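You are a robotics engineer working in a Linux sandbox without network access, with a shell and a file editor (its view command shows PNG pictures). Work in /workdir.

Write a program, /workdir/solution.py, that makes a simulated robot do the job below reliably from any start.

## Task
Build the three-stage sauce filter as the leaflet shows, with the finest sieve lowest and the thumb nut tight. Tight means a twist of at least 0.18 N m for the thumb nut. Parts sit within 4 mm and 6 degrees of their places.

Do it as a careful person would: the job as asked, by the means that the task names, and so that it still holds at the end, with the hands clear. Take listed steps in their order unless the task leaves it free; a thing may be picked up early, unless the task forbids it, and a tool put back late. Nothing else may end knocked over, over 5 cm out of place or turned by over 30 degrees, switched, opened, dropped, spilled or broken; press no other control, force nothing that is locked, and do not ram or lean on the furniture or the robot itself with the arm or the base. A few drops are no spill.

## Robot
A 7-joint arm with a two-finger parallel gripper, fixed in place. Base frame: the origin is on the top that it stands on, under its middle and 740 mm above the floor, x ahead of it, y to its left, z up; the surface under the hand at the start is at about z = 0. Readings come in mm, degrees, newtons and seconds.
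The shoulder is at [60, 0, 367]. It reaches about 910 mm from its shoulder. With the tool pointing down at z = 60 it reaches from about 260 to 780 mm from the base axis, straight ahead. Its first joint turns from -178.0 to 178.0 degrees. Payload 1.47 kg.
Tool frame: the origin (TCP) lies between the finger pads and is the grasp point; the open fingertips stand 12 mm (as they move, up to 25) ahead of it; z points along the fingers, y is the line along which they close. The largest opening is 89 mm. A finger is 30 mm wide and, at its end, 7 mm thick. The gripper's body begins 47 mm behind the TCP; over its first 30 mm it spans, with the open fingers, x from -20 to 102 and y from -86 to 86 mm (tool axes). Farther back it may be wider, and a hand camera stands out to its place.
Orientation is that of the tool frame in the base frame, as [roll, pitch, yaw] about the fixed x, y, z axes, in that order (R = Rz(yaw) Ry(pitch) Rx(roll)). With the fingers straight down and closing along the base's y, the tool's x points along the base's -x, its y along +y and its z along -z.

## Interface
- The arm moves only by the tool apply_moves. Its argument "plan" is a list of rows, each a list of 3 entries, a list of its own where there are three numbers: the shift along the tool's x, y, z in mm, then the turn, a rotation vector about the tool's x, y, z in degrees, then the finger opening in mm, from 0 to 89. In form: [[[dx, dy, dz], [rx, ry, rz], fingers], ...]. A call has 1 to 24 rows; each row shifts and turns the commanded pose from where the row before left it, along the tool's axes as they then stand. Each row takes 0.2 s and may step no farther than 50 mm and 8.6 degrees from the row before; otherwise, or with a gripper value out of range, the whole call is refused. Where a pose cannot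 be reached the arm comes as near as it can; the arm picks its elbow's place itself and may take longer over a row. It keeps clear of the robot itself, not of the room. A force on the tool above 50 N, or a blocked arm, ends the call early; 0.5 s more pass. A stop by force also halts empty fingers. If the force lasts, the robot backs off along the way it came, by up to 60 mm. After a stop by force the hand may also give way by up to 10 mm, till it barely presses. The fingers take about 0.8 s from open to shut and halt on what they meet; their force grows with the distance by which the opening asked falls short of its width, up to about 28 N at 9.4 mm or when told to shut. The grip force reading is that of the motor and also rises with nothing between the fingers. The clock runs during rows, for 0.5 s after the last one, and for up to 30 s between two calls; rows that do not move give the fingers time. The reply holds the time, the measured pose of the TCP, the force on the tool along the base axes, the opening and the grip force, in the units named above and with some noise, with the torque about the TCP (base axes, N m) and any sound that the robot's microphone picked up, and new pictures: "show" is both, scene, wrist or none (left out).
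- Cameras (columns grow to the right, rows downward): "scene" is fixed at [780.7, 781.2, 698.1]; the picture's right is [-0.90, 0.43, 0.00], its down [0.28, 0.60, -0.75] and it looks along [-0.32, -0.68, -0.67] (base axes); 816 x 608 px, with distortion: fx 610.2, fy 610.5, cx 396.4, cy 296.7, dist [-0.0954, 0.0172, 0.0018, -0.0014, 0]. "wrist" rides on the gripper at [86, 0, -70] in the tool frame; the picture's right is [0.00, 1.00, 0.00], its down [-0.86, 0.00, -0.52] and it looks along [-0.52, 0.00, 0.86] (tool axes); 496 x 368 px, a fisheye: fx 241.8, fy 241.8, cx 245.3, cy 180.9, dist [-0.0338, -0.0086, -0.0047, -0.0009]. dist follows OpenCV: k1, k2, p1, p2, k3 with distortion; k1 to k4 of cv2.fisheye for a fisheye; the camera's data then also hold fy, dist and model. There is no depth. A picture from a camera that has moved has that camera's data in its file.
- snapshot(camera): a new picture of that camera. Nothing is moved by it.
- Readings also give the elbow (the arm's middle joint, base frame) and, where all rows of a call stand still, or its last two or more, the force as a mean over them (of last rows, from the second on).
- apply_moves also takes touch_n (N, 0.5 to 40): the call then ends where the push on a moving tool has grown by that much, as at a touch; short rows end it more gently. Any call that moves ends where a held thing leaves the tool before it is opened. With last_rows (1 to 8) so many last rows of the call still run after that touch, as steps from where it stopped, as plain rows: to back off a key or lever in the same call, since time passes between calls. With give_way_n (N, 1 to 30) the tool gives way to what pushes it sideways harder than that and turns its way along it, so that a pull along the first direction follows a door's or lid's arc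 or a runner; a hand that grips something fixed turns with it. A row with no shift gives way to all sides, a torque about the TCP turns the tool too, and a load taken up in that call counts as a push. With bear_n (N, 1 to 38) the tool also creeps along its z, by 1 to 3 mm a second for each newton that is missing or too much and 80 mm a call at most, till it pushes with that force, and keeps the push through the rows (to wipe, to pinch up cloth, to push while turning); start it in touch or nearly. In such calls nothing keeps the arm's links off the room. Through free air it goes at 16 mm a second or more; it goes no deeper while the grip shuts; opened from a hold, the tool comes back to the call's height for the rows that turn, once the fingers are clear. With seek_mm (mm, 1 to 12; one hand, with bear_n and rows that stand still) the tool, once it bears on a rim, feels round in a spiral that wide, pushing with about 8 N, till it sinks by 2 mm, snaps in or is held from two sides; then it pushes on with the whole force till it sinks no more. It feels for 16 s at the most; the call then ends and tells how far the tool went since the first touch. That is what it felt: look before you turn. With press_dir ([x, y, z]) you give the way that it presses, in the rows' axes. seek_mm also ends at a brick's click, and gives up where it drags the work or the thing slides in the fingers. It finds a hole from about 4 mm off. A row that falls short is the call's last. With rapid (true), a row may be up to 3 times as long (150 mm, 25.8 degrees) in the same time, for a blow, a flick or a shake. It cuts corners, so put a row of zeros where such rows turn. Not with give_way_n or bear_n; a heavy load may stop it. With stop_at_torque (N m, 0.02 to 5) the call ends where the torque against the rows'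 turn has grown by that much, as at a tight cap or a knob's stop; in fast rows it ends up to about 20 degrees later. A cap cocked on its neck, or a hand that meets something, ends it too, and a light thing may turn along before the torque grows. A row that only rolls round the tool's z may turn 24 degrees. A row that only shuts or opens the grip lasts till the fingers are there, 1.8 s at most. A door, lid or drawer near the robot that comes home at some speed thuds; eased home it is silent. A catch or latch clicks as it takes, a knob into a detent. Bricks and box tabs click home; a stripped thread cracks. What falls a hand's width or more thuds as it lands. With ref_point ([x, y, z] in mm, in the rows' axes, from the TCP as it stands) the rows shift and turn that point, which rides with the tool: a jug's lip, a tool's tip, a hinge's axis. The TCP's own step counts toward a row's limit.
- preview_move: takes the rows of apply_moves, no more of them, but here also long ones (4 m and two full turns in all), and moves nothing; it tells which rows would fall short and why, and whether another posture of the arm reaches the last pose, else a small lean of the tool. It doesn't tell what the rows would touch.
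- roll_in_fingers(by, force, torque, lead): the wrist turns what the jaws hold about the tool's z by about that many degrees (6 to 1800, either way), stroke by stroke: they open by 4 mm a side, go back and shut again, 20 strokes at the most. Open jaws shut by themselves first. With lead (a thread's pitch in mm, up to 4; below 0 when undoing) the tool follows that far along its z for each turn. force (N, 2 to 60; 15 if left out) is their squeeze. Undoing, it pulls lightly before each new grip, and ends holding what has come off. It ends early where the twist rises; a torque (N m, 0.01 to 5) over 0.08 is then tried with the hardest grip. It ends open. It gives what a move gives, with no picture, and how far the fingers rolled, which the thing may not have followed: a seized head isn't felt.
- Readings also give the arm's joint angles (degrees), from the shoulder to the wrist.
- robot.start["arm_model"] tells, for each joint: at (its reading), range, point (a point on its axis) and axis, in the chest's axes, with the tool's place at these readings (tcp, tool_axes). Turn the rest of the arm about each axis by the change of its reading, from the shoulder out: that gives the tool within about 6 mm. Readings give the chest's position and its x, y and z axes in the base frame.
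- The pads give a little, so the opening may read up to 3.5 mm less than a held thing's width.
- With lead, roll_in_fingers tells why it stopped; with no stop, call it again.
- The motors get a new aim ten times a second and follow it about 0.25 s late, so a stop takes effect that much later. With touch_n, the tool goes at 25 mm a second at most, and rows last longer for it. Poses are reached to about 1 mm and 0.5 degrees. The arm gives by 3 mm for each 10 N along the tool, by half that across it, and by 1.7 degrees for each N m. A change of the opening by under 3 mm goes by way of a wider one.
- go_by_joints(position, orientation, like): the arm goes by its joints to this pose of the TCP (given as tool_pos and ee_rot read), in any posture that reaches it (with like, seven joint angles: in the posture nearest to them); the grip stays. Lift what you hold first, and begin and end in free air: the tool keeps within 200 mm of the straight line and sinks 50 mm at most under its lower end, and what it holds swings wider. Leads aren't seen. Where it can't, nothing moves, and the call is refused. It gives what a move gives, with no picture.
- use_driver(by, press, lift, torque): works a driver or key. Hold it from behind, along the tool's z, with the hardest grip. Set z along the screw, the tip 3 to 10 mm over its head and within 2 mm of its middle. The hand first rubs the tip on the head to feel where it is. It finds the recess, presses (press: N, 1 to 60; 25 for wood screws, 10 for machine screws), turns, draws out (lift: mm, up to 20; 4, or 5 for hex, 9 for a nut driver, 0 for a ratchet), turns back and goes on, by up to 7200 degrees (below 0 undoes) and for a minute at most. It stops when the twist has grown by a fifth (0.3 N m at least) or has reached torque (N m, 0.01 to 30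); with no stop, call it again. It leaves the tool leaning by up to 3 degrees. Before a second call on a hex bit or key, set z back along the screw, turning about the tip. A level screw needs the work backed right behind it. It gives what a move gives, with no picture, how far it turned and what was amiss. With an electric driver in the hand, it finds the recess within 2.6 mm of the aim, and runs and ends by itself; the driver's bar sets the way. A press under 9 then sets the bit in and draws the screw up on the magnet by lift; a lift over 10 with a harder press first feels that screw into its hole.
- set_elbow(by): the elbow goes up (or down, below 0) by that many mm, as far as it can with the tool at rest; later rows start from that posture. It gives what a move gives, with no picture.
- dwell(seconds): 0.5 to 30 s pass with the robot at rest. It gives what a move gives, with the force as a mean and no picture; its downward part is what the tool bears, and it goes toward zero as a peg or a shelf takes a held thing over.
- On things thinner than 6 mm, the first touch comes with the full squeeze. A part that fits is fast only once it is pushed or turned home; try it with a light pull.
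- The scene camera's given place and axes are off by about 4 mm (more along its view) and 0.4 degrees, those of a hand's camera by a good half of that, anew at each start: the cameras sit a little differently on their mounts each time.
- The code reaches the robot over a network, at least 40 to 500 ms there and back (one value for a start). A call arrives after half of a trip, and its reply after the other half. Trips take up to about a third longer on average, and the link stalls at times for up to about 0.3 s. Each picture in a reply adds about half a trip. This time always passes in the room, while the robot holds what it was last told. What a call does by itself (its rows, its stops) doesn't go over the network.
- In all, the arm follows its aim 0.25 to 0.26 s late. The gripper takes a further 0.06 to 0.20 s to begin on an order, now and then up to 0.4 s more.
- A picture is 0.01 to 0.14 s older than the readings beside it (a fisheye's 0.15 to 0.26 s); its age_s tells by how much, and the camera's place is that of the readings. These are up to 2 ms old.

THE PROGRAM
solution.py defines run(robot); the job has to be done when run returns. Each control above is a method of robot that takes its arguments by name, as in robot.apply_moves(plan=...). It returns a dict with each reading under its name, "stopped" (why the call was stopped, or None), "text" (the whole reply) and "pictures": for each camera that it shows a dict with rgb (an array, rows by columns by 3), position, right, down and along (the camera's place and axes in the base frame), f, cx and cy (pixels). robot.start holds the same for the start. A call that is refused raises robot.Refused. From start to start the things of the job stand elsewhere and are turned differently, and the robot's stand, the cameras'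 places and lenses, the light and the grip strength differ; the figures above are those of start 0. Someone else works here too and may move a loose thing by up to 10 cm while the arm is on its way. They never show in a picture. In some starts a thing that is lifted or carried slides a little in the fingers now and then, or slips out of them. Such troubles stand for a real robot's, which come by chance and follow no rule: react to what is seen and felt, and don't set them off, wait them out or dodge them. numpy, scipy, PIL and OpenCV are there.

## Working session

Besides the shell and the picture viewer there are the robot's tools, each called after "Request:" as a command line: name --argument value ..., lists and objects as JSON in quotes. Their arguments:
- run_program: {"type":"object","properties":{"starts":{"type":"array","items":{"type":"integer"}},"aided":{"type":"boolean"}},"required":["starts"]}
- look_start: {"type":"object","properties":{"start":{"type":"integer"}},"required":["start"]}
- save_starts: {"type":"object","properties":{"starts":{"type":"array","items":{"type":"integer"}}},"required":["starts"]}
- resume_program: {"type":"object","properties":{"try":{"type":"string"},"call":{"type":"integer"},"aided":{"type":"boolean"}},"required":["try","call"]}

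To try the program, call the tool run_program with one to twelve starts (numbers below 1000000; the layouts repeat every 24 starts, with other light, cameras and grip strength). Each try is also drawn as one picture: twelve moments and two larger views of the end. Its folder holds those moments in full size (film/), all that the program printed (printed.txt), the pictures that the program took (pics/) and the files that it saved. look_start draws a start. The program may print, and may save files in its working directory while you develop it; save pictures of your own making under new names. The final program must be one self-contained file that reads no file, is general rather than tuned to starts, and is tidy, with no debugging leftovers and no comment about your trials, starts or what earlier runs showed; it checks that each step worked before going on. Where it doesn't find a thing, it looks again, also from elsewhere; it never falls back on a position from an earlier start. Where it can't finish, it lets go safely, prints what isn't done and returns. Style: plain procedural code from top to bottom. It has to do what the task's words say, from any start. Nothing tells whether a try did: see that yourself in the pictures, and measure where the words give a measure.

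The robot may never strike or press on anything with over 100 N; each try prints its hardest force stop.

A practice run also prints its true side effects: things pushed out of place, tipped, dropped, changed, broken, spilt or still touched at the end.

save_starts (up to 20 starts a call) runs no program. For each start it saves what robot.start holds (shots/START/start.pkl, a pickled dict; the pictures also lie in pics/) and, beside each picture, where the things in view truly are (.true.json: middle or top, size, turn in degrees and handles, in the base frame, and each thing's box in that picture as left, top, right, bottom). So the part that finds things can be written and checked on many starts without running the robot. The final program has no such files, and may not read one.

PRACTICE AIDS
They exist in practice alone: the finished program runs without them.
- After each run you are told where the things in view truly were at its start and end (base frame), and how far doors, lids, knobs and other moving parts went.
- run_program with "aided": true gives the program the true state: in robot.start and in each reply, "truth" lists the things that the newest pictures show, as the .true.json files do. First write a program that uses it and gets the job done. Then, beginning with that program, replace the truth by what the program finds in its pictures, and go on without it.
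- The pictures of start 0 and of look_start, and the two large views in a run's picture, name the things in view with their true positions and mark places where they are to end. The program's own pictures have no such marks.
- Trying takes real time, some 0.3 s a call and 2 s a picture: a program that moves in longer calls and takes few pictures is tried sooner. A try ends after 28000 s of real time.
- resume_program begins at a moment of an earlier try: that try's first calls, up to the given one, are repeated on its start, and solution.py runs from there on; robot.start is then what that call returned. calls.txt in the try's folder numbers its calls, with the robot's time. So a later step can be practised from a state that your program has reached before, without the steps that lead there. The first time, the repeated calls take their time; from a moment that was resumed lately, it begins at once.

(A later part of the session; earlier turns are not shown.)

```bash
cd /workdir; cat src/a_geom.py src/b_kin.py src/c_shapes.py src/d_view.py
```

```text
import numpy as np
import cv2
from scipy.spatial.transform import Rotation

UP = np.array([0.0, 0.0, 1.0])


# ---------------------------------------------------------------- geometry

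def unit(v):
    v = np.asarray(v, float)
    return v / (np.linalg.norm(v, axis=-1, keepdims=True) + 1e-12)


def turn(axis, degrees):
    """Rotation matrix for a turn about an axis."""
    return cv2.Rodrigues(unit(axis) * np.radians(degrees))[0]


def rotvec(R):
    """Rotation vector of a matrix, in degrees."""
    return Rotation.from_matrix(R).as_rotvec(degrees=True)


def angle(a, b):
    return float(np.degrees(np.arccos(np.clip(unit(a) @ unit(b), -1, 1))))


def swing(a, b):
    """The shortest rotation that takes direction a to direction b."""
    axis = np.cross(a, b)
    if np.linalg.norm(axis) < 1e-9:
        axis = np.cross(a, [0.31, 0.83, 0.46])
    return turn(axis, angle(a, b))


def heading(degrees):
    return np.array([np.cos(np.radians(degrees)), np.sin(np.radians(degrees)), 0.0])


def bearing(v):
    return float(np.degrees(np.arctan2(v[1], v[0])))


def frame(R=np.eye(3), p=(0, 0, 0)):
    T = np.eye(4)
    T[:3, :3] = R
    T[:3, 3] = p
    return T


def inverse(T):
    return frame(T[:3, :3].T, -T[:3, :3].T @ T[:3, 3])


def carry(T, points):
    return np.asarray(points, float) @ T[:3, :3].T + T[:3, 3]


def shifted(T, v):
    return frame(T[:3, :3], T[:3, 3] + v)


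# ---------------------------------------------------------------- the arm's kinematics

UPPER_ARM = np.array([52.5, 0.0, 293.0])
FOREARM = np.array([-77.5, 0.0, 342.5])
WRIST = np.array([-76.0, 0.0, 246.8])
FLANGE = np.diag([-1.0, -1.0, 1.0])
arm = {}


def learn_arm(start):
    model = start["arm_model"]
    arm["shoulder"] = np.array(start["chest position"]) + model["point"][1]
    arm["range"] = np.array(model["range"])


def about_y(q):
    c, s, o = np.cos(q), np.sin(q), np.zeros_like(q)
    return np.stack([c, o, s, o, o + 1, o, -s, o, c], -1).reshape(*np.shape(q), 3, 3)


def about_z(q):
    c, s, o = np.cos(q), np.sin(q), np.zeros_like(q)
    return np.stack([c, -s, o, s, c, o, o, o, o + 1], -1).reshape(*np.shape(q), 3, 3)


def forward(joints):
    """Tool poses and points along the arm for rows of joint angles."""
    q = np.radians(np.atleast_2d(joints)).T
    R3 = about_z(q[0]) @ about_y(q[1]) @ about_z(q[2])
    R4 = R3 @ about_y(q[3])
    R6 = R4 @ about_z(q[4]) @ about_y(q[5])
    elbow = arm["shoulder"] + R3 @ UPPER_ARM
    wrist = elbow + R4 @ FOREARM
    T = np.tile(np.eye(4), (q.shape[1], 1, 1))
    T[:, :3, :3] = R6 @ about_z(q[6]) @ FLANGE
    T[:, :3, 3] = wrist + R6 @ WRIST
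    back = R4[:, :, 2]
    links = [elbow, wrist - 280 * back, wrist - 210 * back, wrist - 140 * back, wrist - 70 * back, wrist,
             wrist + R6 @ [-76.0, 0, 0], wrist + R6 @ [-76.0, 0, 60]]
    return T, np.stack(links, 1)


def postures(T, rolls=np.arange(-172.0, 173.0, 4.0)):
    """All joint angles that give a tool pose, one family for each angle of the last joint."""
    q7 = np.radians(np.tile(rolls, 2))
    R6 = T[:3, :3] @ FLANGE @ about_z(-q7)
    d = T[:3, 3] - R6 @ WRIST - arm["shoulder"]
    l1, l2 = np.linalg.norm(UPPER_ARM), np.linalg.norm(FOREARM)
    a1, a2 = np.arctan2(UPPER_ARM[0], UPPER_ARM[2]), np.arctan2(FOREARM[0], FOREARM[2])
    bend = ((d * d).sum(1) - l1 * l1 - l2 * l2) / (2 * l1 * l2)
    q4 = a1 - a2 + np.arccos(np.clip(bend, -1, 1))
    a, b = l1 * np.sin(a1 - q4) + FOREARM[0], l1 * np.cos(a1 - q4) + FOREARM[2]
    d6 = np.einsum("nji,nj->ni", R6, d)
    sine = -d6[:, 1] / a
    q5 = np.arcsin(np.clip(sine, -1, 1))
    q5[len(rolls):] = np.pi - q5[len(rolls):]
    q6 = np.arctan2(a * np.cos(q5), b) - np.arctan2(d6[:, 0], d6[:, 2])
    R3 = R6 @ about_y(-q6) @ about_z(-q5) @ about_y(-q4)
    q1 = np.arctan2(R3[:, 1, 2], R3[:, 0, 2])
    q2 = np.arccos(np.clip(R3[:, 2, 2], -1, 1))
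    q3 = np.arctan2(R3[:, 2, 1], -R3[:, 2, 0])
    q = np.stack([q1, q2, q3, q4, q5, q6, q7], 1)[(abs(bend) < 1) & (abs(sine) < 1)]
    q = np.vstack([q, q * [1, -1, 1, 1, 1, 1, 1] + [np.pi, 0, np.pi, 0, 0, 0, 0]])
    q = (np.degrees(q) + 180) % 360 - 180
    return q[((q > arm["range"][:, 0] + 3) & (q < arm["range"][:, 1] - 3)).all(1)]


def strain(q):
    """How awkward postures are: twisted links, joints near their ends, a stretched elbow."""
    room = np.minimum(q - arm["range"][:, 0], arm["range"][:, 1] - q)
    twisted = (q[:, 0] / 110) ** 4 + (q[:, 2] / 70) ** 2 + (q[:, 4] / 70) ** 2
    return twisted + (np.maximum(0, 1 - room / 25) ** 2).sum(1) * 4 + np.maximum(0, (58 - q[:, 3]) / 14) ** 2


# ---------------------------------------------------------------- shapes

def lathe(profile, x=0.0, rings=None):
    """A solid of revolution about z from a closed (radius, height) outline; rings picks the corners that show."""
    profile = np.array(profile, float)
    r, z = profile.T
    spans = {(z[r >= radius].min(), z[r >= radius].max()): radius for radius in np.unique(r)}
    return {"profile": profile, "at": np.array([x, 0.0, 0.0]), "rings": range(len(profile)) if rings is None else rings,
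            "drums": [(radius, *span) for span, radius in spans.items()]}


def block(x0, x1, y0, y1, z0, z1):
    return np.array([[x0, y0, z0], [x1, y1, z1]], float)


def corners(box):
    return np.array([[box[i, 0], box[j, 1], box[k, 2]] for i in (0, 1) for j in (0, 1) for k in (0, 1)])


def box_lines(box):
    c = corners(box)
    return [(c[i], c[i | bit]) for i in range(8) for bit in (1, 2, 4) if not i & bit]


def loop(*points):
    return list(zip(points, points[1:] + points[:1]))


def shape(lathes=(), blocks=(), lines=(), step=2.5, clear=False):
    """A thing's solids, with points and tangents along the edges that a camera may see."""
    points, tangents = [], []
    for solid in lathes:
        for r, z in solid["profile"][list(solid["rings"])]:
            a = np.linspace(0, 2 * np.pi, int(2 * np.pi * r / step), endpoint=False)
            points.append(np.stack([r * np.cos(a), r * np.sin(a), z + 0 * a], 1) + solid["at"])
            tangents.append(np.stack([-np.sin(a), np.cos(a), 0 * a], 1))
    for a, b in lines:
        a, b = np.array(a, float), np.array(b, float)
        n = max(1, int(np.linalg.norm(b - a) / step))
        points.append(a + (np.arange(n)[:, None] + 0.5) / n * (b - a))
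        tangents.append(np.tile(unit(b - a), (n, 1)))
    return {"lathes": lathes, "blocks": blocks, "points": np.vstack(points), "tangents": np.vstack(tangents),
            "step": step, "clear": clear}


def hits(form, origins, rays):
    """How far each ray goes till it meets the shape (in the shape's axes); inf where it misses."""
    first = np.full(len(rays), np.inf)
    with np.errstate(divide="ignore", invalid="ignore"):
        for box in form["blocks"]:
            a, b = (box[0] - origins) / rays, (box[1] - origins) / rays
            enter, leave = np.minimum(a, b).max(1), np.maximum(a, b).min(1)
            first = np.where((enter < leave) & (leave > 0), np.minimum(first, np.maximum(enter, 0)), first)
        for solid in form["lathes"]:
            o = np.broadcast_to(origins - solid["at"], rays.shape)
            r0, z0 = solid["profile"].T
            r1, z1 = np.roll(solid["profile"], -1, 0).T
            dd = (rays[:, :2] ** 2).sum(1)[:, None]
            od = (o[:, :2] * rays[:, :2]).sum(1)[:, None]
            oo = (o[:, :2] ** 2).sum(1)[:, None]
            flat = z0 == z1
            t = (z0[flat] - o[:, 2:]) / rays[:, 2:]
            r = np.sqrt(np.maximum(oo + 2 * od * t + dd * t * t, 0))
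            met = (t > 0) & ((r - r0[flat]) * (r - r1[flat]) <= 0)
            first = np.minimum(first, np.where(met, t, np.inf).min(1, initial=np.inf))
            r0, r1, z0, z1 = r0[~flat], r1[~flat], z0[~flat], z1[~flat]
            slope = (r1 - r0) / (z1 - z0)
            ro, rd = r0 + slope * (o[:, 2:] - z0), slope * rays[:, 2:]
            a, b = dd - rd * rd, od - ro * rd
            root = np.sqrt(b * b - a * (oo - ro * ro))
            for t in ((-b - root) / a, (-b + root) / a):
                z = o[:, 2:] + t * rays[:, 2:]
                first = np.minimum(first, np.where((t > 0) & ((z - z0) * (z - z1) <= 0), t, np.inf).min(1))
    return first


def contour(form, eye):
    """Edge points and tangents of a shape that are seen from a place, both in the shape's axes."""
    points, tangents = [form["points"]], [form["tangents"]]
    for solid in form["lathes"]:
        e = eye - solid["at"]
        outline = solid["profile"]
        for (r0, z0), (r1, z1) in zip(outline, np.roll(outline, -1, 0)):
            n = int(np.hypot(r1 - r0, z1 - z0) / form["step"])
            if z1 <= z0 or n == 0:
                continue
            c = (r0 + (r1 - r0) / (z1 - z0) * (e[2] - z0)) / (np.hypot(e[0], e[1]) + 1e-9)
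            for side in (-1, 1) if abs(c) < 1 else ():
                a = np.arctan2(e[1], e[0]) + side * np.arccos(c)
                p0, p1 = np.array([r0 * np.cos(a), r0 * np.sin(a), z0]), np.array([r1 * np.cos(a), r1 * np.sin(a), z1])
                points.append(p0 + (np.arange(n)[:, None] + 0.5) / n * (p1 - p0) + solid["at"])
                tangents.append(np.tile(unit(p1 - p0), (n, 1)))
    points, tangents = np.vstack(points), np.vstack(tangents)
    if form["clear"]:
        return points, tangents
    rays = unit(eye - points)
    seen = np.isinf(hits(form, points + 0.3 * rays, rays))
    return points[seen], tangents[seen]


# ---------------------------------------------------------------- pictures

def project(view, points):
    """Pixel places of points in the base frame."""
    c = (points - view["T"][:3, 3]) @ view["T"][:3, :3]
    k = view["dist"]
    if view["fisheye"]:
        r = np.hypot(c[..., 0], c[..., 1]) + 1e-9
        a = np.minimum(np.arctan2(r, c[..., 2]), 1.4)
        s = a * a
        xy = c[..., :2] * (a * (1 + s * (k[0] + s * (k[1] + s * (k[2] + s * k[3])))) / r)[..., None]
    else:
        depth = np.maximum(c[..., 2], 0.8 * np.hypot(c[..., 0], c[..., 1]) + 1e-9)
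        x, y = c[..., 0] / depth, c[..., 1] / depth
        s = x * x + y * y
        g = 1 + s * (k[0] + s * (k[1] + s * k[4]))
        xy = np.stack([x * g + 2 * k[2] * x * y + k[3] * (s + 2 * x * x),
                       y * g + 2 * k[3] * x * y + k[2] * (s + 2 * y * y)], -1)
    return xy * view["f"] + view["centre"]


def sample(image, uv):
    """An image's values at pixel places; zero outside it."""
    flat = uv.reshape(-1, 2).astype(np.float32)
    padded = np.zeros((len(flat) // 1000 + 1, 1000, 2), np.float32)
    padded.reshape(-1, 2)[:len(flat)] = flat
    values = cv2.remap(image, padded, None, cv2.INTER_LINEAR)
    return values.reshape(-1, *image.shape[2:])[:len(flat)].reshape(*uv.shape[:-1], *image.shape[2:])


def blur(image, sigma):
    return cv2.GaussianBlur(image, (0, 0), sigma)


def base_view(picture):
    axes = np.array([picture["right"], picture["down"], picture["along"]]).T
    view = {"rgb": picture["rgb"], "T": frame(Rotation.from_matrix(axes).as_matrix(), picture["position"]),
            "f": np.array([picture["f"], picture["fy"]]), "centre": np.array([picture["cx"], picture["cy"]]),
            "dist": picture["dist"], "fisheye": picture["model"] == "fisheye", "fields": {}}
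    image = blur(picture["rgb"].astype(np.float32), 0.6)
    gx, gy = cv2.Scharr(image, -1, 1, 0) / 32, cv2.Scharr(image, -1, 0, 1) / 32
    view["tensor"] = np.stack([(gx * gx).mean(2), (gx * gy).mean(2), (gy * gy).mean(2)], -1)
    energy = view["tensor"][..., 0] + view["tensor"][..., 2]
    view["floor"] = (3 * np.median(energy) + (0.006 * (blur(image.mean(2), 3) + 30)) ** 2).astype(np.float32)
    view["free"] = np.ones(energy.shape, np.float32)
    return view


def field(view, sigma):
    """Which way the picture's edges run, as the cosine and sine of twice the angle, smoothed by about sigma pixels."""
    level = int(np.clip(np.round(2 * np.log2(sigma)), -1, 6))
    if level not in view["fields"]:
        xx, xy, yy = np.moveaxis(view["tensor"], -1, 0)
        ways = np.stack([xx - yy, 2 * xy], -1) * (view["free"] / (xx + yy + view["floor"]))[..., None]
        view["fields"][level] = blur(ways, 2 ** (level / 2))
    return view["fields"][level]


def edges_in(view, form, T):
    """The shape's seen edge points: in the base frame, in pixels, their pixel normals and their length in pixels."""
    points, tangents = contour(form, carry(inverse(T), view["T"][:3, 3]))
    points = carry(T, points)
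    uv = project(view, points)
    along = project(view, points + tangents @ T[:3, :3].T) - uv
    length = np.linalg.norm(along, axis=1) * form["step"]
    keep = sample(view["free"], uv) > 0.99
    for screen, place in view.get("screens", ()):
        local, eye = carry(inverse(place), points), carry(inverse(place), view["T"][:3, 3])
        rays = unit(eye - local)
        keep &= np.isinf(hits(screen, local + 0.5 * rays, rays))
    return points[keep], uv[keep], unit(along[keep])[:, ::-1] * [1, -1], length[keep]


def edge_peaks(view, uv, normals, reach):
    """Along each normal: where the picture has edges that run the right way, and how clear they are (0 to 1)."""
    steps = np.arange(-reach - 0.5, reach + 0.6, 0.5)
    places = uv[:, None] + steps[:, None] * normals[:, None]
    tensor = sample(view["tensor"], places)
    nx, ny = normals[:, :1], normals[:, 1:]
    across = tensor[..., 0] * nx * nx + 2 * tensor[..., 1] * nx * ny + tensor[..., 2] * ny * ny
    energy = tensor[..., 0] + tensor[..., 2]
    clarity = np.clip((5 * across - 4 * energy) / (energy + sample(view["floor"], uv)[:, None]), 0, 1)
    g = np.sqrt(np.maximum(across, 0))
    left, mid, right = g[:, :-2], g[:, 1:-1], g[:, 2:]
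    peak = (mid > left) & (mid >= right)
    offsets = steps[1:-1] + 0.25 * (left - right) / np.minimum(left - 2 * mid + right, -1e-6) * peak
    return offsets, clarity[:, 1:-1] * peak * (sample(view["free"], places[:, 1:-1]) > 0.99)


def pixel_slopes(view, points, normals, pivot):
    """How far edge points move along their pixel normals for a shift (mm) and a turn (degrees) about the pivot."""
    uv = project(view, points)
    shift = np.stack([((project(view, points + e) - uv) * normals).sum(1) for e in np.eye(3)], 1)
    return np.hstack([shift, np.radians(np.cross(points - pivot, shift))])


def moved(T, delta, pivot):
    R = turn(delta[3:], np.linalg.norm(delta[3:]))
    return frame(R @ T[:3, :3], R @ (T[:3, 3] - pivot) + pivot + delta[:3])


def matches(offsets, clarity, expected, width):
    """The likeliest edge for each point, and how much it is believed."""
    belief = clarity * np.exp(-0.5 * ((offsets - expected[:, None]) / width) ** 2)
    total = belief.sum(1)
    return (belief * offsets).sum(1) / (total + 1e-9), total / (total + 0.25)


def fit(form, T, views, slack, widths=(2.5, 1.5, 1.0, 0.7)):
    """Moves a shape onto the pictures' edges. slack: how far it may be off, as 3 shifts and 3 turns (base axes)."""
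    middle = form["points"].mean(0)
    prior = np.diag(1 / np.array(slack, float) ** 2)
    gone = np.zeros(6)
    for width in widths:
        pivot = carry(T, middle)
        rows = []
        for view in views:
            points, uv, normals, length = edges_in(view, form, T)
            if len(points):
                rows.append((pixel_slopes(view, points, normals, pivot), np.minimum(length, 3) / 6,
                             *edge_peaks(view, uv, normals, np.ceil(2.5 * width + 1))))
        if not rows:
            break
        slopes, weight, offsets, clarity = (np.concatenate(column) for column in zip(*rows))
        delta = np.zeros(6)
        for _ in range(4):
            target, belief = matches(offsets, clarity, slopes @ delta, width)
            w = slopes.T * (weight * belief / width ** 2)
            delta = np.linalg.solve(w @ slopes + prior, w @ target - prior @ gone)
        gone += delta
        T = moved(T, delta, pivot)
    return T


def support(view, form, T):
    """The length in pixels of the shape's edges in a view, and how much of it the picture bears out."""
    _, uv, normals, length = edges_in(view, form, T)
    if not len(uv):
        return np.zeros(2)
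    offsets, clarity = edge_peaks(view, uv, normals, 2)
    return np.array([length.sum(), length @ (clarity * np.exp(-0.5 * (offsets / 0.9) ** 2)).max(1)])


def calibrate(views, things, spread, widths=(2.5, 1.5, 1.0, 0.7)):
    """Finds the error of a camera's mount (a pose in its own axes) together with the poses of things.
    Each thing is [shape, pose, slack]; a pose of None stands for the hand."""
    mount = inverse(views[0]["told"]) @ views[0]["T"]
    slack = np.concatenate([spread] + [thing[2] for thing in things])
    prior = np.diag(1 / slack ** 2)
    gone = np.zeros(len(slack))
    gone[:6] = [*mount[:3, 3], *rotvec(mount[:3, :3])]
    for width in widths:
        rows = []
        for view in views:
            R, eye = view["T"][:3, :3], view["T"][:3, 3]
            for i, (form, T, _) in enumerate(things):
                seen, T = (view, T) if T is not None else (dict(view, free=view["lens"]), view["tool"])
                points, uv, normals, length = edges_in(seen, form, T)
                if not len(points):
                    continue
                slopes = np.zeros((len(points), len(slack)))
                slopes[:, :6] = -(pixel_slopes(view, points, normals, eye).reshape(-1, 2, 3) @ R).reshape(-1, 6)
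                slopes[:, 6 * i + 6:6 * i + 12] = pixel_slopes(view, points, normals, T[:3, 3])
                rows.append((slopes, np.minimum(length, 3) / 6,
                             *edge_peaks(seen, uv, normals, np.ceil(2.5 * width + 1))))
        slopes, weight, offsets, clarity = (np.concatenate(column) for column in zip(*rows))
        delta = np.zeros(len(slack))
        for _ in range(6):
            target, belief = matches(offsets, clarity, slopes @ delta, width)
            w = slopes.T * (weight * belief / width ** 2)
            delta = np.linalg.solve(w @ slopes + prior, w @ target - prior @ gone)
        gone += delta
        mount = mount @ moved(np.eye(4), delta[:6], np.zeros(3))
        for view in views:
            view["T"] = view["told"] @ mount
        for i, thing in enumerate(things):
            if thing[1] is not None:
                thing[1] = moved(thing[1], delta[6 * i + 6:6 * i + 12], thing[1][:3, 3])
    return mount
```

```bash
cd /workdir; cat src/e_parts.py src/f_find.py
```

```text
# ---------------------------------------------------------------- the things of the job (origin: bottom middle)

def rectangle(x0, x1, y0, y1, z):
    return loop((x0, y0, z), (x1, y0, z), (x1, y1, z), (x0, y1, z))


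def hoop(r, z, x=0.0, n=24):
    return np.array([r * heading(a) + [x, 0, z] for a in np.arange(n) * 360 / n])


SEAT = 83.0
POST = block(-5.7, 5.7, -5.7, 5.7, 13, 119)
BASE = block(-26, 128.7, -59.7, 59.7, 0, 13)
HUB = block(-12.8, 12.8, -12.8, 12.8, 0, 25.8)
SIEVE = shape([lathe([(22, 0), (25.3, 0), (25.3, 6.8), (28.7, 6.8), (28.5, 23.9), (26, 24.2), (26, 8.5), (0, 8.5), (0, 7),
                      (22, 7)], rings=[1, 3, 4, 5])])
BOARD = shape(blocks=[block(-95, 95, -140, 140, 0, 10)], lines=rectangle(-95, 95, -140, 140, 10), step=8)
FORM = {
    "stand": shape([lathe([(28.5, 13), (31.5, 13), (31.5, 17), (28.5, 17)], SEAT),
                    lathe([(0, 119), (3.8, 119), (3.8, 129), (0, 129)], rings=[2])], [BASE, POST],
                   rectangle(*BASE[:, 0], *BASE[:, 1], 13) + box_lines(POST)),
    "jar": shape([lathe([(0, 0), (26.3, 0), (26.7, 2), (26.7, 51), (22.9, 58), (22.9, 63), (22.7, 64), (0, 64)],
                        rings=[1, 6])], clear=True),
    "sleeve": shape([lathe([(9.3, 0), (13.1, 0), (13.1, 82), (9.3, 82)])]),
    "arm": shape([lathe([(22.5, 0.4), (33.8, 0.4), (33.8, 7.8), (22.5, 7.8)], SEAT)], [HUB, block(12.8, 52, -8.8, 8.8, 0, 7.8)],
                 box_lines(HUB) + rectangle(-6.3, 6.3, -6.3, 6.3, 25.8)
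                 + [((12.8, y, z), (50, y, z)) for y in (-8.8, 8.8) for z in (0, 7.8)]),
    "nut": shape([lathe([(0, 0), (11.2, 0), (11.2, 9.7), (16, 9.7), (16, 22.7), (0, 22.7)], rings=[1, 3, 4])], step=1.5),
    "funnel": shape([lathe([(4, 0), (6, 0), (6, 15), (20.5, 31.5), (20.5, 34), (28.8, 34), (28.8, 51.6), (26.2, 51.6),
                            (26.2, 37.5), (19.2, 36.8), (4, 15)], rings=[1, 5, 6, 7, 8, 9])]),
    "blue": SIEVE,
    "yellow": SIEVE,
    "red": SIEVE,
    "cup": shape([lathe([(22, 0), (25.1, 0), (25.1, 7.8), (29, 7.8), (29, 42.9), (26.1, 42.9), (26.1, 9), (22.2, 9)],
                        rings=[1, 3, 4, 5, 7])]),
    "plate": shape([lathe([(0, 0), (24.3, 0), (24.7, 2.4), (2.7, 2.4), (2.7, 17), (6.1, 17), (6.1, 30.4), (0, 30.4)],
                          rings=[1, 2, 5, 6])], step=2),
    "lid": shape([lathe([(0, 0), (25.3, 0), (25.3, 7.8), (29.7, 7.8), (29.9, 9.8), (8, 9.8), (9.6, 12.5), (9.7, 25.2),
                         (8, 27), (0, 27)], rings=[1, 3, 4, 6, 7])], step=2),
    "holder": shape([lathe([(21, 0), (27.5, 0), (27.5, 36), (21, 36)], rings=[1, 2, 3])]),
    "leaflet": shape(lines=loop((0, -210, 2), (0, 210, 2), (152, 210, 265), (152, -210, 265)), step=10),
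    "left board": BOARD,
    "right board": BOARD,
}

# Each thing's colour, and points that have this colour from whatever side they are seen.
SKIN = {
    "stand": ("green", np.vstack([hoop(45, 13, 60), hoop(18, 13, 60, 8)])),
    "jar": ("pale", hoop(15, 30)),
    "sleeve": ("black", np.vstack([hoop(9, z, n=6) for z in (8, 30, 52, 74)])),
    "arm": ("green", np.vstack([hoop(28, 4, SEAT, 12), hoop(9, 12, n=8), hoop(4, 4, 35, 4)])),
    "nut": ("black", hoop(11, 16)),
    "funnel": ("pale", hoop(27.5, 48)),
    "blue": ("blue", hoop(27.5, 21)),
    "yellow": ("yellow", hoop(27.5, 21)),
    "red": ("red", hoop(27.5, 21)),
    "cup": ("pale", hoop(27.5, 39)),
    "plate": ("black", hoop(3, 24)),
    "lid": ("black", hoop(6, 19)),
    "holder": ("brown", hoop(24, 28)),
    "leaflet": ("white", np.array([[152 * k, y, 265 * k] for k in (0.03, 0.4, 0.95) for y in range(-200, 201, 50)])),
    "left board": ("wood", hoop(80, 10)),
    "right board": ("wood", hoop(80, 10)),
}

# What gives a thing away: level rings of a colour, or of edges, with their height and their inner and outer radius.
CLUE = {
    "stand": [("green", 13, -9, 55)],
    "jar": [("edge", 1, 24, 29), ("edge", 64, 20, 25)],
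    "sleeve": [("black", 15, -9, 12)],
    "arm": [("green", 6, 23, 33), ("edge", 8, 31, 36), ("edge", 4, 20, 25)],
    "nut": [("black", 18, -9, 14)],
    "funnel": [("edge", 52, 25, 30)],
    "blue": [("blue", 20, 24, 30)],
    "yellow": [("yellow", 20, 24, 30)],
    "red": [("red", 20, 24, 30)],
    "cup": [("edge", 43, 25, 30)],
    "plate": [("edge", 2, 22, 28), ("black", 24, -9, 6)],
    "lid": [("edge", 10, 27, 33), ("black", 20, -9, 9)],
    "holder": [("brown", 30, 21, 28)],
}

# Ranges of log(red / green), log(blue / green) and brightness, all measured against the table top.
TINT = {
    "blue": [(-9, 0.1), (0.3, 9), (0, 9)],
    "yellow": [(0.12, 0.55), (-9, -0.4), (0.2, 9)],
    "red": [(0.55, 9), (-0.4, 9), (0, 9)],
    "brown": [(0.3, 0.8), (-0.8, -0.1), (0.1, 1.1)],
    "black": [(-0.08, 0.3), (-0.2, 0.3), (-1, 0.68)],
    "green": [(-9, 0.02), (-0.15, 0.25), (-1, 0.75)],
    "pale": [(-0.25, 0.32), (-0.3, 0.28), (0.45, 9)],
    "wood": [(0.12, 0.35), (-0.35, -0.02), (0.5, 9)],
    "white": [(0.02, 0.25), (0.03, 0.3), (0.8, 9)],
}


def box_gap(box, points):
    d = abs(points - box.mean(0)) - (box[1] - box[0]) / 2
    return np.linalg.norm(np.maximum(d, 0), axis=-1) + np.minimum(d.max(-1), 0)


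def drum_gap(radius, low, high, points):
    a, b = np.hypot(points[..., 0], points[..., 1]) - radius, abs(points[..., 2] - (low + high) / 2) - (high - low) / 2
    return np.hypot(np.maximum(a, 0), np.maximum(b, 0)) + np.minimum(np.maximum(a, b), 0)


def gap(name, T, points):
    """Distance of points from a thing, taken as solid; below zero inside it."""
    p = carry(inverse(T), points)
    if name == "leaflet":
        return np.maximum(box_gap(block(0, 193, -210, 210, -50, 265), p), p @ [-0.867, 0, 0.498])
    gaps = [box_gap(box, p) for box in FORM[name]["blocks"]]
    gaps += [drum_gap(*drum, p - solid["at"]) for solid in FORM[name]["lathes"] for drum in solid["drums"]]
    return np.min(gaps, 0)


PLINTH = block(-145, 145, -132, 212, 62, 102)


def robot_gap(points):
    """Distance of points from the robot's own plate and column."""
    return np.minimum(box_gap(PLINTH, points), drum_gap(66, 0, 450, points - [60, 0, 0]))


def fingertip(opening):
    """How far the fingertips stand ahead of the TCP."""
    return np.sqrt(55 ** 2 - (opening / 2 - 9) ** 2) - 30.04


def pads(opening):
    h, t = opening / 2, fingertip(opening)
    return [block(-15, 15, h, h + 7, t - 39, t), block(-15, 15, -h - 7, -h, t - 39, t)]


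def fingers(opening):
    h, t = opening / 2, fingertip(opening)
    boxes = [block(-9, 9, h + 7, h + 13, t - 39, t - 11), block(-14, 14, h, h + 17, t - 55, t - 38),
             block(-8, 8, h + 10, h + 30, t - 75, t - 46), block(-8, 8, h + 10, h + 52 - h / 4.5, t - 100, t - 60)]
    return pads(opening) + boxes + [np.sort(box * [1, -1, 1], 0) for box in boxes]


PALM = [block(-20, 20, -52, 52, -77, -47), block(-38, 38, -52, 52, -152, -77), block(-38, 38, -38, 38, -250, -152),
        block(-57, -33, -17, 17, -119, -82), block(70, 109, -19, 19, -102, -64), block(30, 85, -15, 15, -135, -85)]
FINGER_EDGES = shape(lines=[np.array(line) * [1, side, 1] for side in (-1, 1) for line in (
    [(15, 47, 10.4), (15, 50.5, 10.4)], [(12, 44.4, 10.2), (-12, 44.4, 10.2)], [(-15, 44.4, 7), (-15, 44.4, -22)],
    [(15, 51.7, 10), (15, 51.7, 2)], [(9, 57.4, -3), (9, 57.4, -16)])], step=1.5)


# ---------------------------------------------------------------- finding things

ORDER = ["jar", "sleeve", "arm", "nut", "funnel", "blue", "yellow", "red", "cup", "plate", "lid"]
cameras = {}
world = {}
PLINTH_EDGES = shape(lines=box_lines(PLINTH), step=20)["points"]


def pose_of(reply):
    return frame(Rotation.from_euler("xyz", reply["ee_rot"], degrees=True).as_matrix(), reply["tool_pos"])


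def cover(view, points, margin):
    """Marks the part of a picture that some points enclose as hidden."""
    ahead = unit(points - view["T"][:3, 3]) @ view["T"][:3, 2] > 0.2
    if ahead.any():
        hull = cv2.convexHull(np.round(project(view, points[ahead])).astype(np.int32))
        cv2.fillConvexPoly(view["free"], hull, 0)
        cv2.polylines(view["free"], [hull], True, 0, 2 * margin)


def wrist_view(reply):
    view = base_view(reply["pictures"]["wrist"])
    tool = view["tool"] = pose_of(reply)
    camera = view["camera"] = cameras.setdefault("wrist", {"told": inverse(tool) @ view["T"], "mount": np.eye(4)})
    view["told"] = tool @ camera["told"]
    view["T"] = view["told"] @ camera["mount"]
    rows, columns = np.indices(view["free"].shape)
    view["free"][np.hypot(columns - view["centre"][0], rows - view["centre"][1]) > 0.97 * view["f"][0]] = 0
    view["lens"] = view["free"].copy()
    for box in fingers(reply["opening"]) + PALM[:1]:
        cover(view, carry(tool, corners(box)), 3)
    cover(view, PLINTH_EDGES, 2)
    return view


def scene_view(reply):
    view = base_view(reply["pictures"]["scene"])
    camera = view["camera"] = cameras.setdefault("scene", {"mount": np.eye(4)})
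    view["told"] = view["T"]
    view["T"] = view["told"] @ camera["mount"]
    for box in fingers(reply["opening"]) + PALM:
        cover(view, carry(pose_of(reply), corners(box)), 4)
    links = forward(reply["joint angles"])[1][0]
    for a, b in zip([arm["shoulder"] * [1, 1, 0.3], arm["shoulder"], *links], [arm["shoulder"], *links]):
        cover(view, np.vstack([end + hoop(55, z, n=8) for end in (a, b) for z in (-35, 35)]), 2)
    cover(view, PLINTH_EDGES, 2)
    return view


def spots(centre, radius, step):
    """A square grid of places round a centre."""
    x, y = (np.arange(-(r // step), r // step + 1) * step for r in np.broadcast_to(radius, 2))
    return np.stack(np.meshgrid(x, y, [0.0]), -1)[:, :, 0] + centre


def learn_table(views, centre):
    """Notes the colour that the table top has for the camera of these views."""
    places = [project(view, spots(centre, 300, 10)) for view in views]
    colours = [sample(view["rgb"], uv)[sample(view["free"], uv) > 0.99] for view, uv in zip(views, places)]
    views[0]["camera"]["table"] = np.median(np.vstack(colours), 0)


def tinted(view, points, colour):
    """How well points show a colour (0 to 1), and whether they are in view."""
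    uv = project(view, points)
    c = (sample(view["rgb"], uv) + 4.0) / (view["camera"]["table"] + 4)
    values = np.log(c[..., 0] / c[..., 1]), np.log(c[..., 2] / c[..., 1]), c.mean(-1)
    inside = [np.clip(np.minimum(v - low, high - v) / 0.08 + 0.5, 0, 1) for v, (low, high) in zip(values, TINT[colour])]
    seen = sample(view["free"], uv) > 0.99
    return np.prod(inside, 0) * seen, seen


def annulus(inner, outer, step):
    offsets = spots(np.zeros(3), outer + step, step)
    r = np.linalg.norm(offsets, axis=-1)
    weight = np.clip(np.minimum(r - inner, outer - r) / step + 0.5, 0, 1)
    return (weight / weight.sum()).astype(np.float32), offsets


def colour_map(views, grid, step, colour, inner, outer):
    """Where the views agree that a ring or disc of a colour lies, with none of it round about."""
    shown, seen = np.moveaxis(np.array([tinted(view, grid, colour) for view in views], np.float32), 1, 0)
    agreed = ((np.sqrt(shown).sum(0) / (seen.sum(0) + 0.3)) ** 3).astype(np.float32)
    inside, outside = (cv2.filter2D(agreed, -1, annulus(a, b, step)[0])
                       for a, b in ((inner, outer), (outer + 20, outer + 30)))
    return inside - 0.7 * outside


def ring_map(views, grid, step, inner, outer):
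    """Where the views show the edge of a level ring."""
    weight, offsets = annulus(inner, outer, step)
    doubled = 2 * np.arctan2(offsets[..., 1], offsets[..., 0])
    total, count = 0, 1.0
    for view in views:
        uv = project(view, grid)
        ways = sample(field(view, 0.5), uv)
        a = 0.5 * np.arctan2(ways[..., 1], ways[..., 0])
        dy, dx = (np.cos(a) * slope[..., 0] + np.sin(a) * slope[..., 1] for slope in np.gradient(uv, axis=(0, 1)))
        a, clarity = 2 * np.arctan2(dy, dx), np.hypot(ways[..., 0], ways[..., 1])
        for wave in (np.cos, np.sin):
            total += cv2.filter2D((wave(a) * clarity).astype(np.float32), -1, weight * wave(doubled))
        count += cv2.filter2D(sample(view["free"], uv), -1, weight)
    return total / count


def clues(name, views, area, others):
    """Places where a thing may be, the likeliest first. The area is a pose on the table with a half length and width."""
    place, half, step = *area, 2.5
    grid = carry(place, spots(np.zeros(3), np.add(half, 40), step))
    score = 0
    for kind, z, inner, outer in CLUE[name]:
        maps = [ring_map(views, grid + (floor + z) * UP, step, inner, outer) if kind == "edge" else
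                0.5 * colour_map(views, grid + (floor + z) * UP, step, kind, inner, outer) for floor in (0, 10)]
        best = np.max(maps, 0).astype(np.float32)
        score = score + 0.4 * best + 0.6 * cv2.dilate(best, np.ones((7, 7)))
    points, score = grid[16:-16, 16:-16].reshape(-1, 3), score[16:-16, 16:-16].ravel()
    score[robot_gap(points + 80 * UP) < -20] = 0
    found, least = [], 0.02
    while len(found) < (6 if name == "jar" else 4) and score.max() > least:
        place, best = points[score.argmax()], score.max()
        score[np.linalg.norm(points - place, axis=1) < 0.6 * CLUE[name][0][3] + 18] = 0
        column = place + np.outer([8, 20, 40] if name == "arm" else [20, 40], UP)
        if all(gap(other, T, column).min() > -3 for other, T in others.items()):
            found.append(place)
            least = max(least, 0.3 * best)
    return found


def middle(name):
    """The point of a thing that its clues point at."""
    return np.array({"stand": [50.0, 0, 12], "arm": [SEAT, 0, 4]}.get(name, SKIN[name][1].mean(0)))


def rests(name):
    """Groups of poses in which a thing may have come to rest, its middle over the origin."""
    if name in ("stand", "arm"):
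        groups = [[(turn(UP, a), 13 if name == "stand" else 6) for a in range(0, 360, 9)]]
    else:
        leans = {"nut": [(63, 0), (63, 10), (90, 0), (90, 10)], "sleeve": [(90, 3), (76, 0)],
                 "holder": []}.get(name, [(10, 0), (21, 0)])
        groups = [[(np.eye(3), 0), (np.eye(3), 10)],
                  [(turn(heading(a), tilt), z) for tilt, z in leans
                   for a in range(0, 360, {"nut": 30, "sleeve": 15}.get(name, 45))]]
    return [[frame(R, -R @ middle(name) * [1, 1, 0] + (z - (FORM[name]["points"] @ R[2]).min()) * UP) for R, z in group]
            for group in groups if group]


def sweep(name, T, views, radius, step):
    """Slides a pose over the table; gives the best score and where it was."""
    offsets = spots(np.zeros(3), radius, step).reshape(-1, 1, 3)
    colour, skin = SKIN[name]
    edge, shade, count = np.zeros(len(offsets)), 0, 1e-6
    for view in views:
        points, _, normals, length = edges_in(view, FORM[name], T)
        if len(points) < 20:
            continue
        pick = slice(None, None, len(points) // 70 + 1)
        nx, ny = normals[pick].T
        scale = view["f"][0] / np.linalg.norm(T[:3, 3] - view["T"][:3, 3])
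        ways = sample(field(view, 0.6 * step * scale), project(view, points[pick] + offsets))
        edge += (ways[..., 0] * (nx * nx - ny * ny) + ways[..., 1] * 2 * nx * ny) @ length[pick] / length[pick].sum()
        shade += tinted(view, carry(T, skin[::2]) + offsets, colour)[0].mean(1)
        count += 1
    score = edge / (count + 0.5) * (0.3 + shade / count)
    return score.max(), shifted(T, offsets[score.argmax(), 0])


def quality(name, T, views):
    """How well the views bear a pose out: the share of its edges that show, less where its colour is missing."""
    length, shown = np.sum([support(view, FORM[name], T) for view in views], 0)
    colour, skin = SKIN[name]
    shade, seen = np.sum([tinted(view, carry(T, skin), colour) for view in views], (0, 2))
    return shown / (length + 40) * min(1, 0.3 + shade / (seen + 1e-6))


def settle(name, T, views, widths=(2.5, 1.5, 1.0, 0.7)):
    """Fits a pose to the views."""
    if name not in ORDER:
        return fit(FORM[name], T, views, [8, 8, 0.01, 0.01, 0.01, 5], widths)
    return fit(FORM[name], T, views, [5, 5, 4, 3, 3, 10] if name == "nut" else [5, 5, 4, 8, 8, 8], widths)


def without(view, things):
    """A view in which some things are covered."""
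    view = dict(view, free=view["free"].copy(), fields={})
    for name, T in things.items():
        if name == "stand":
            cover(view, carry(T, corners(POST)), 1)
            for seat in np.round(project(view, carry(T, hoop(30, 14, SEAT, 48)))).astype(np.int32)[None]:
                cv2.polylines(view["free"], [seat], True, 0, 4)
        elif "board" not in name:
            cover(view, carry(T, FORM[name]["points"]), 1)
    return view


def search(name, views, area):
    """The best pose for a thing within an area, with its quality."""
    others = {other: T for other, T in world.items() if other != name and {name, other} != {"funnel", "holder"}}
    views = [without(view, others) for view in views]
    best = (0.0, None)
    for place in clues(name, views, area, others):
        for group in rests(name):
            reach, step = (32, 4) if name in ("sleeve", "stand") else (12, 3)
            tries = sorted((sweep(name, shifted(T, place), views, reach, step) for T in group), key=lambda one: -one[0])
            for _, T in tries[:1 if len(group) < 3 else 3]:
                T = settle(name, T, views, (3.5, 2.5, 1.5, 1.0, 0.7))
                if all(gap(other, pose, carry(T, SKIN[name][1])).min() > -4 for other, pose in others.items()):
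                    best = max(best, (quality(name, T, views), T), key=lambda one: one[0])
            if best[0] > 0.66:
                return best
    return best


def search_flat(name, views, guesses, radius):
    """The best pose for a large thing that stands level, near one of some guesses and turned little from it."""
    tries = [sweep(name, guess @ frame(turn(UP, a)), views, radius, 12) for guess in guesses for a in range(-20, 21, 5)]
    poses = [settle(name, T, views, (6, 4, 2.5, 1.5, 1.0)) for _, T in sorted(tries, key=lambda one: -one[0])[:3]]
    return max(((quality(name, T, views), T) for T in poses), key=lambda one: one[0])


def screened(name, T, views):
    """The views, told which things may stand between their camera and a thing."""
    centre, told = carry(T, middle(name)), []
    for view in views:
        sight = np.linspace(centre, view["T"][:3, 3], 60)
        told.append(dict(view, screens=[(FORM[other], pose) for other, pose in world.items()
                                        if other not in (name, "jar", "leaflet") and "board" not in other
                                        and gap(other, pose, sight).min() < (40 if name in ORDER[3:] else 120)]))
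    return told


def flat_on(name, T, floor, eye):
    """A pose made level and slid along the line of sight till it stands at a height."""
    centre = carry(T, middle(name))
    T = moved(T, np.r_[0, 0, 0, rotvec(swing(T[:3, 2], UP * np.sign(T[2, 2])))], centre)
    sight = centre - eye
    return shifted(T, sight * (floor - carry(T, FORM[name]["points"])[:, 2].min()) / sight[2])


def refit(name, T, views):
    """Fits a loose thing's pose closely, with its quality. It stands flat unless the views speak against that."""
    views = screened(name, T, views)
    free = settle(name, T, views, (4, 2.5, 1.5, 1.0, 0.7))
    poses = [(0.0, free)]
    if name in ORDER and abs(free[2, 2]) > 0.75:
        for floor in (0, 10, 12) if name == "funnel" else (0, 10):
            flat = flat_on(name, free, floor, views[0]["T"][:3, 3])
            flat = fit(FORM[name], flat, views, [4, 4, 0.01, 0.01, 0.01, 5], (2.5, 1.5, 1.0, 0.7))
            poses.append((0.15 if name == "nut" else 0.05, flat))
    _, q, T = max(((bonus + q, q, T) for bonus, T in poses for q in [quality(name, T, views)]), key=lambda one: one[0])
    return q, T


def shown(name, T, views):
    """The greatest share of a thing's outline that lies in one of the views."""
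    whole = [len(contour(FORM[name], carry(inverse(T), view["T"][:3, 3]))[0]) for view in views]
    return max(len(edges_in(view, FORM[name], T)[0]) / n for view, n in zip(screened(name, T, views), whole))
```

```bash
cd /workdir; cat src/g_plan.py src/h_move.py
```

```text
# ---------------------------------------------------------------- planning

# Each part's mate, where it ends along the mate's x axis, its height in the end, and how far it goes in.
JOINT = {
    "jar": ("stand", SEAT, 13, 4), "sleeve": ("stand", 0, 13, 116), "arm": ("stand", 0, 95, 34), "nut": ("arm", 0, 121, 8),
    "funnel": ("arm", SEAT, 69, 34), "blue": ("funnel", 0, 114, 7), "yellow": ("blue", 0, 132, 7),
    "red": ("yellow", 0, 150, 7), "cup": ("red", 0, 167.6, 7), "plate": ("cup", 0, 175.5, 35), "lid": ("cup", 0, 203.3, 7),
}

# Each part's width in the fingers, the height of the fingertips on it, how much higher they go when the hand leans,
# and how far the hand may lean as it fits the part.
GRIP = {
    "jar": (54, 20, 4, 60), "sleeve": (26.4, 52, 0, 60), "arm": (26, 9.5, 8, 40), "nut": (33, 6, 12, 0),
    "funnel": (58, 37, 12, 40), "blue": (58, 9.5, 8, 40), "yellow": (58, 9.5, 8, 40), "red": (58, 9.5, 8, 40),
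    "cup": (58, 16, 4, 60), "plate": (13, 13, 0, 10), "lid": (20, 12.5, 14, 30),
}
HOVER = 90.0


def skin_points(boxes, step):
    """Points all over some boxes."""
    points = []
    for box in boxes:
        axes = [np.linspace(low, high, int(np.ceil((high - low) / step)) + 1) for low, high in box.T]
        grid = np.stack(np.meshgrid(*axes), -1).reshape(-1, 3)
        points.append(grid[box_gap(box, grid) > -0.01])
    return np.vstack(points)


PALM_POINTS = skin_points(PALM, 20)


def hand_points(opening):
    return np.vstack([skin_points(pads(opening), 7.5), skin_points(fingers(opening)[2:], 14), PALM_POINTS])


def room(points, skip=()):
    """The least distance of points from the table, the robot's base and all things but some."""
    points = points.reshape(-1, 3)
    least = min(points[:, 2].min() + 1, robot_gap(points).min() - 3)
    for name, T in world.items():
        if name not in skip:
            near = points[np.linalg.norm(points - T[:3, 3], axis=1) < np.linalg.norm(FORM[name]["points"], axis=1).max() + 45]
            least = min(least, gap(name, T, near).min(initial=least))
    return min(least, 40)


def link_room(joints):
    """The least distance of the arm's links from the table and the things on it."""
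    links = forward(joints)[1].reshape(-1, 3)
    return min([links[:, 2].min()] + [gap(name, T, links).min() for name, T in world.items()]) - 52


def posture(T, near, weight=1 / 150):
    """The best joint angles for a pose and their cost; None and infinity if it is out of reach."""
    q = postures(T)
    if not len(q):
        return None, np.inf
    cost = strain(q) + (((q - near) * weight) ** 2).sum(1)
    return q[cost.argmin()], cost.min()


def landing(T, rise, near):
    """Joint angles from which the tool comes down to a pose by a rise, and their cost."""
    low, cost = posture(T, near, 1 / 200)
    if low is None:
        return None, np.inf
    high, more = posture(shifted(T, rise), low, 1 / 60)
    return high, (cost + more) / 2


def hold(name, azimuth, lean, higher):
    """The tool's pose in a part's axes for one way of holding it."""
    width, height, extra, _ = GRIP[name]
    R = turn(UP, azimuth) @ np.diag([1.0, -1, -1]) @ turn([0, 1, 0], lean)
    return frame(R, (height + higher + extra * abs(np.sin(np.radians(lean)))) * UP - fingertip(width) * R[:, 2])


def way_in(T):
    """The direction, nearest to straight up, in which the open fingers pass a part."""
    return unit(UP - T[2, 1] * T[:3, 1])


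def cramped(distance, least):
    return np.inf if distance < least else 6 / (distance - least + 1) - 6 / (41 - least)


def gape(name, wide):
    """The opening with which the fingers come to a part (wide) or leave it."""
    return min(89.0, GRIP[name][0] + (20 if wide else 6 if name == "plate" else 10))


def pick_room(name, T):
    points = hand_points(gape(name, True))
    way = [carry(shifted(T, rise * way_in(T)), points) for rise in (0, 25, 55, HOVER)]
    return room(np.vstack(way + [carry(T, skin_points(pads(GRIP[name][0]), 7.5))]), [name])


def place_cost(name, T, rise, near):
    """What it costs to bring a held part down to a tool pose; also gives the joint angles to start from."""
    joints, cost = landing(T, rise * UP, near)
    if joints is None or link_room(joints) < 15:
        return np.inf, None
    points = hand_points(gape(name, False))
    way = [carry(shifted(T, z * UP), points) for z in np.linspace(0, max(rise, 60), 4)]
    return cost + cramped(room(np.vstack(way), [name, "cup"] if name == "plate" else [name]), 1.5), joints


def best_place(name, grip, goal, rise, near):
    """The best way to turn a held part about its upright axis at a goal: cost, the part's pose, joint angles."""
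    turns = [0] if name == "arm" and rise > 40 else range(0, 360, 15)
    poses = [goal @ frame(turn(UP, a)) for a in turns]
    best = (np.inf, None, None)
    for least, T in sorted(((landing(T @ grip, rise * UP, near)[1], T) for T in poses), key=lambda one: one[0]):
        if least >= best[0]:
            break
        cost, joints = place_cost(name, T @ grip, rise, near)
        best = min(best, (cost, T, joints), key=lambda one: one[0])
    return best


def upright(name, T):
    """A round part's pose, turned so that its y axis is level."""
    if name == "arm" or T[2, 2] > 0.9999:
        return T
    y = unit(np.cross(UP, T[:3, 2]))
    return frame(np.array([np.cross(y, T[:3, 2]), y, T[:3, 2]]).T, T[:3, 3])


def best_pick(name, goal, rise, most_lean, near, banned):
    """The best way to take a part so that it can be put at a goal.
    Gives the cost, the part's pose, the tool's pose in the part's axes and the joint angles above it."""
    poses = [upright(name, world[name])]
    if name == "sleeve":
        poses.append(poses[0] @ frame(turn([0, 1, 0], 180), [0, 0, 82]))
    options = []
    for T in poses:
        for azimuth in range(0, 360, 90 if name == "arm" else 15):
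            for lean in range(-most_lean, most_lean + 1, 10):
                tool = T @ hold(name, azimuth, lean, 0)
                if tool[2, 2] < -0.35 and not any(np.abs(tool - old)[:3, :3].max() < 0.15 for old in banned):
                    joints, cost = landing(tool, HOVER * way_in(tool), near)
                    options += [(cost + (lean / 25) ** 2 + higher / 3, T, (azimuth, lean, higher), joints)
                                for higher in (0, 3)]
    best, places = (np.inf, None, None, None), {}
    for cost, T, way, joints in sorted(options, key=lambda one: one[0]):
        if cost + min(places.values(), default=0) * 0.5 >= best[0] or cost > 25:
            break
        tool = T @ hold(name, *way)
        cost += cramped(min(pick_room(name, tool), link_room(joints) - 10), 2.5)
        if cost < best[0]:
            key = way if name == "arm" else way[1:]
            if key not in places:
                places[key] = best_place(name, hold(name, *way), goal, rise, near)[0]
            best = min(best, (cost + places[key], T, hold(name, *way), joints), key=lambda one: one[0])
    return best


def seat(name):
    """Where a part belongs, going by its mate's pose."""
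    mate, offset, height, depth = JOINT[name]
    mouth = carry(world[mate], [offset, 0, height + depth - world[mate][2, 3]])
    return frame(turn(UP, bearing(world["stand"][:3, 0])), [mouth[0], mouth[1], height])


def free_spot(name):
    """A place on the table or a board, in easy reach and clear of everything, where a part can stand for a while."""
    size = np.linalg.norm(FORM[name]["points"][:, :2], axis=1).max()
    places = carry(world["stand"], spots(np.array([50.0, 0, 0]), (190, 380), 15)).reshape(-1, 3)
    edge = np.min([np.full(len(places), 99.0)] + [box_gap(block(-95, 95, -140, 140, -999, 999), carry(inverse(T), places))
                                                  for other, T in world.items() if "board" in other], 0)
    places[:, 2] = np.where(edge < 0, 10, 0)
    clear = np.min([gap(other, T, places + z * UP) for other, T in world.items() for z in (10, 40, 110)
                    if other != name and "board" not in other], 0) - size
    reach = np.linalg.norm(places - arm["shoulder"] * [1, 1, 0], axis=1)
    score = np.minimum(clear, 70) - abs(reach - 450) / 4 - np.linalg.norm(places - world[name][:3, 3], axis=1) / 20
    score[(edge > -size - 5) & (edge < size + 25)] = -np.inf
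    return frame(p=places[score.argmax()])


def path_room(stops, points, skip):
    """The least clearance on a way that goes straight in the joints from stop to stop, and how far it sags."""
    least = np.inf
    for a, b in zip(stops, stops[1:]):
        q = np.linspace(a, b, int(np.abs(b - a).max() / 6) + 3)
        poses = forward(q)[0]
        tcp = poses[:, :3, 3]
        stray = np.linalg.norm(tcp - np.linspace(tcp[0], tcp[-1], len(q)), axis=1).max()
        if tcp[:, 2].min() < min(tcp[0, 2], tcp[-1, 2]) - 40 or stray > 170:
            return -np.inf
        least = min(least, link_room(q), room(np.array([carry(T, points) for T in poses[1:-1]]), skip))
    return least


def route(start, end, points, skip):
    """Joint angles to pass through on the way to a posture; the shoulder lifts the hand over what is in between."""
    wanted = min(30, *(room(carry(T, points), skip) - 3 for T in forward([start, end])[0]))
    lifts = [np.array([0, -a, 0, 0, 0, 0, 0.0]) for a in (8, 16, 26, 38)]
    mid = (start + end) / 2
    ways = [[]] + [via for lift in lifts for via in ([mid + lift], [end + lift], [start + lift])]
    ways += [via for lift in lifts for via in ([start + lift, end + lift], [start + lift, mid + lift, end + lift])]
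    best = (-np.inf, [mid + lifts[2]])
    for via in ways:
        best = max(best, (path_room([start, *via, end], points, skip), via), key=lambda one: one[0])
        if best[0] >= wanted:
            break
    return best[1] + [end]


# ---------------------------------------------------------------- moving

hand = {"opening": 89.0, "part": None}


class Slipped(Exception):
    """The part has left the fingers."""


def take_note(reply, aim):
    """Keeps the newest readings and the commanded pose; tells whether a move got to its end."""
    arrived = not reply["stopped"] and not any("out of reach" in key for key in reply)
    hand["reply"], hand["aim"] = reply, aim if arrived else pose_of(reply)
    name = hand["part"]
    if name:
        world[name] = pose_of(reply) @ inverse(hand["grip"])
        if "left the tool" in (reply["stopped"] or "") or reply["opening"] < GRIP[name][0] - 7:
            hand["part"] = None
            raise Slipped
    return arrived


def tool():
    return pose_of(hand["reply"])


def joints_now():
    return np.array(hand["reply"]["joint angles"], float)


def follow(robot, poses, **options):
    """Sends the tool through a row of poses."""
    for k in range(0, len(poses), 24):
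        way = [hand["aim"]] + poses[k:k + 24]
        steps = [inverse(a) @ b for a, b in zip(way, way[1:])]
        rows = [[step[:3, 3].round(3).tolist(), rotvec(step[:3, :3]).round(3).tolist(), hand["opening"]] for step in steps]
        if not take_note(robot.apply_moves(plan=rows, **options), way[-1]):
            return False
    return True


def line(start, goal, step):
    """Poses along the straight way from one pose to another."""
    shift, spin = goal[:3, 3] - start[:3, 3], rotvec(start[:3, :3].T @ goal[:3, :3])
    n = int(np.ceil(max(np.linalg.norm(shift) / step, np.linalg.norm(spin) / 6, 1)))
    return [frame(start[:3, :3] @ turn(spin, np.linalg.norm(spin) * k / n), start[:3, 3] + shift * k / n)
            for k in range(1, n + 1)]


def slide(robot, goal, step=30, **options):
    return follow(robot, line(hand["aim"], goal, step), **options)


def set_fingers(robot, opening):
    hand["opening"] = float(opening)
    follow(robot, [hand["aim"]])


def look(robot, goal=None, show="wrist"):
    """Goes straight to a pose if one is given, comes to rest and gives the cameras' views."""
    poses = [hand["aim"]] if goal is None else line(hand["aim"], goal, 30) + [goal]
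    if not follow(robot, poses, show=show):
        follow(robot, [hand["aim"]], show=show)
    return [wrist_view(hand["reply"])] + ([scene_view(hand["reply"])] if show == "both" else [])


def travel(robot, joints):
    """Takes the arm to a posture, over whatever is in between."""
    points, name = hand_points(hand["reply"]["opening"]), hand["part"]
    if name:
        points = np.vstack([points, carry(inverse(hand["grip"]), FORM[name]["points"][::4])])
    for q in route(joints_now(), joints, points, [name]):
        T = forward(q)[0][0]
        angles = Rotation.from_matrix(T[:3, :3]).as_euler("xyz", degrees=True)
        try:
            arrived = take_note(robot.go_by_joints(position=T[:3, 3].tolist(), orientation=angles.tolist(),
                                                   like=q.tolist()), T)
        except robot.Refused:
            way = forward(np.linspace(joints_now(), q, int(np.abs(q - joints_now()).max() / 3) + 2))[0]
            arrived = follow(robot, [pose for a, b in zip([hand["aim"], *way[1:]], way[1:]) for pose in line(a, b, 40)])
        if not arrived:
            return False
    return True


def rise_to(robot, height):
    """Lifts the tool straight up to a height."""
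    return hand["aim"][2, 3] >= height or slide(robot, shifted(hand["aim"], (height - hand["aim"][2, 3]) * UP))


def press(robot, force, **options):
    """Pushes straight down with a force."""
    follow(robot, [hand["aim"]] * 2, bear_n=force, press_dir=(-hand["aim"][2, :3]).tolist(), **options)
    hand["aim"] = tool()
```

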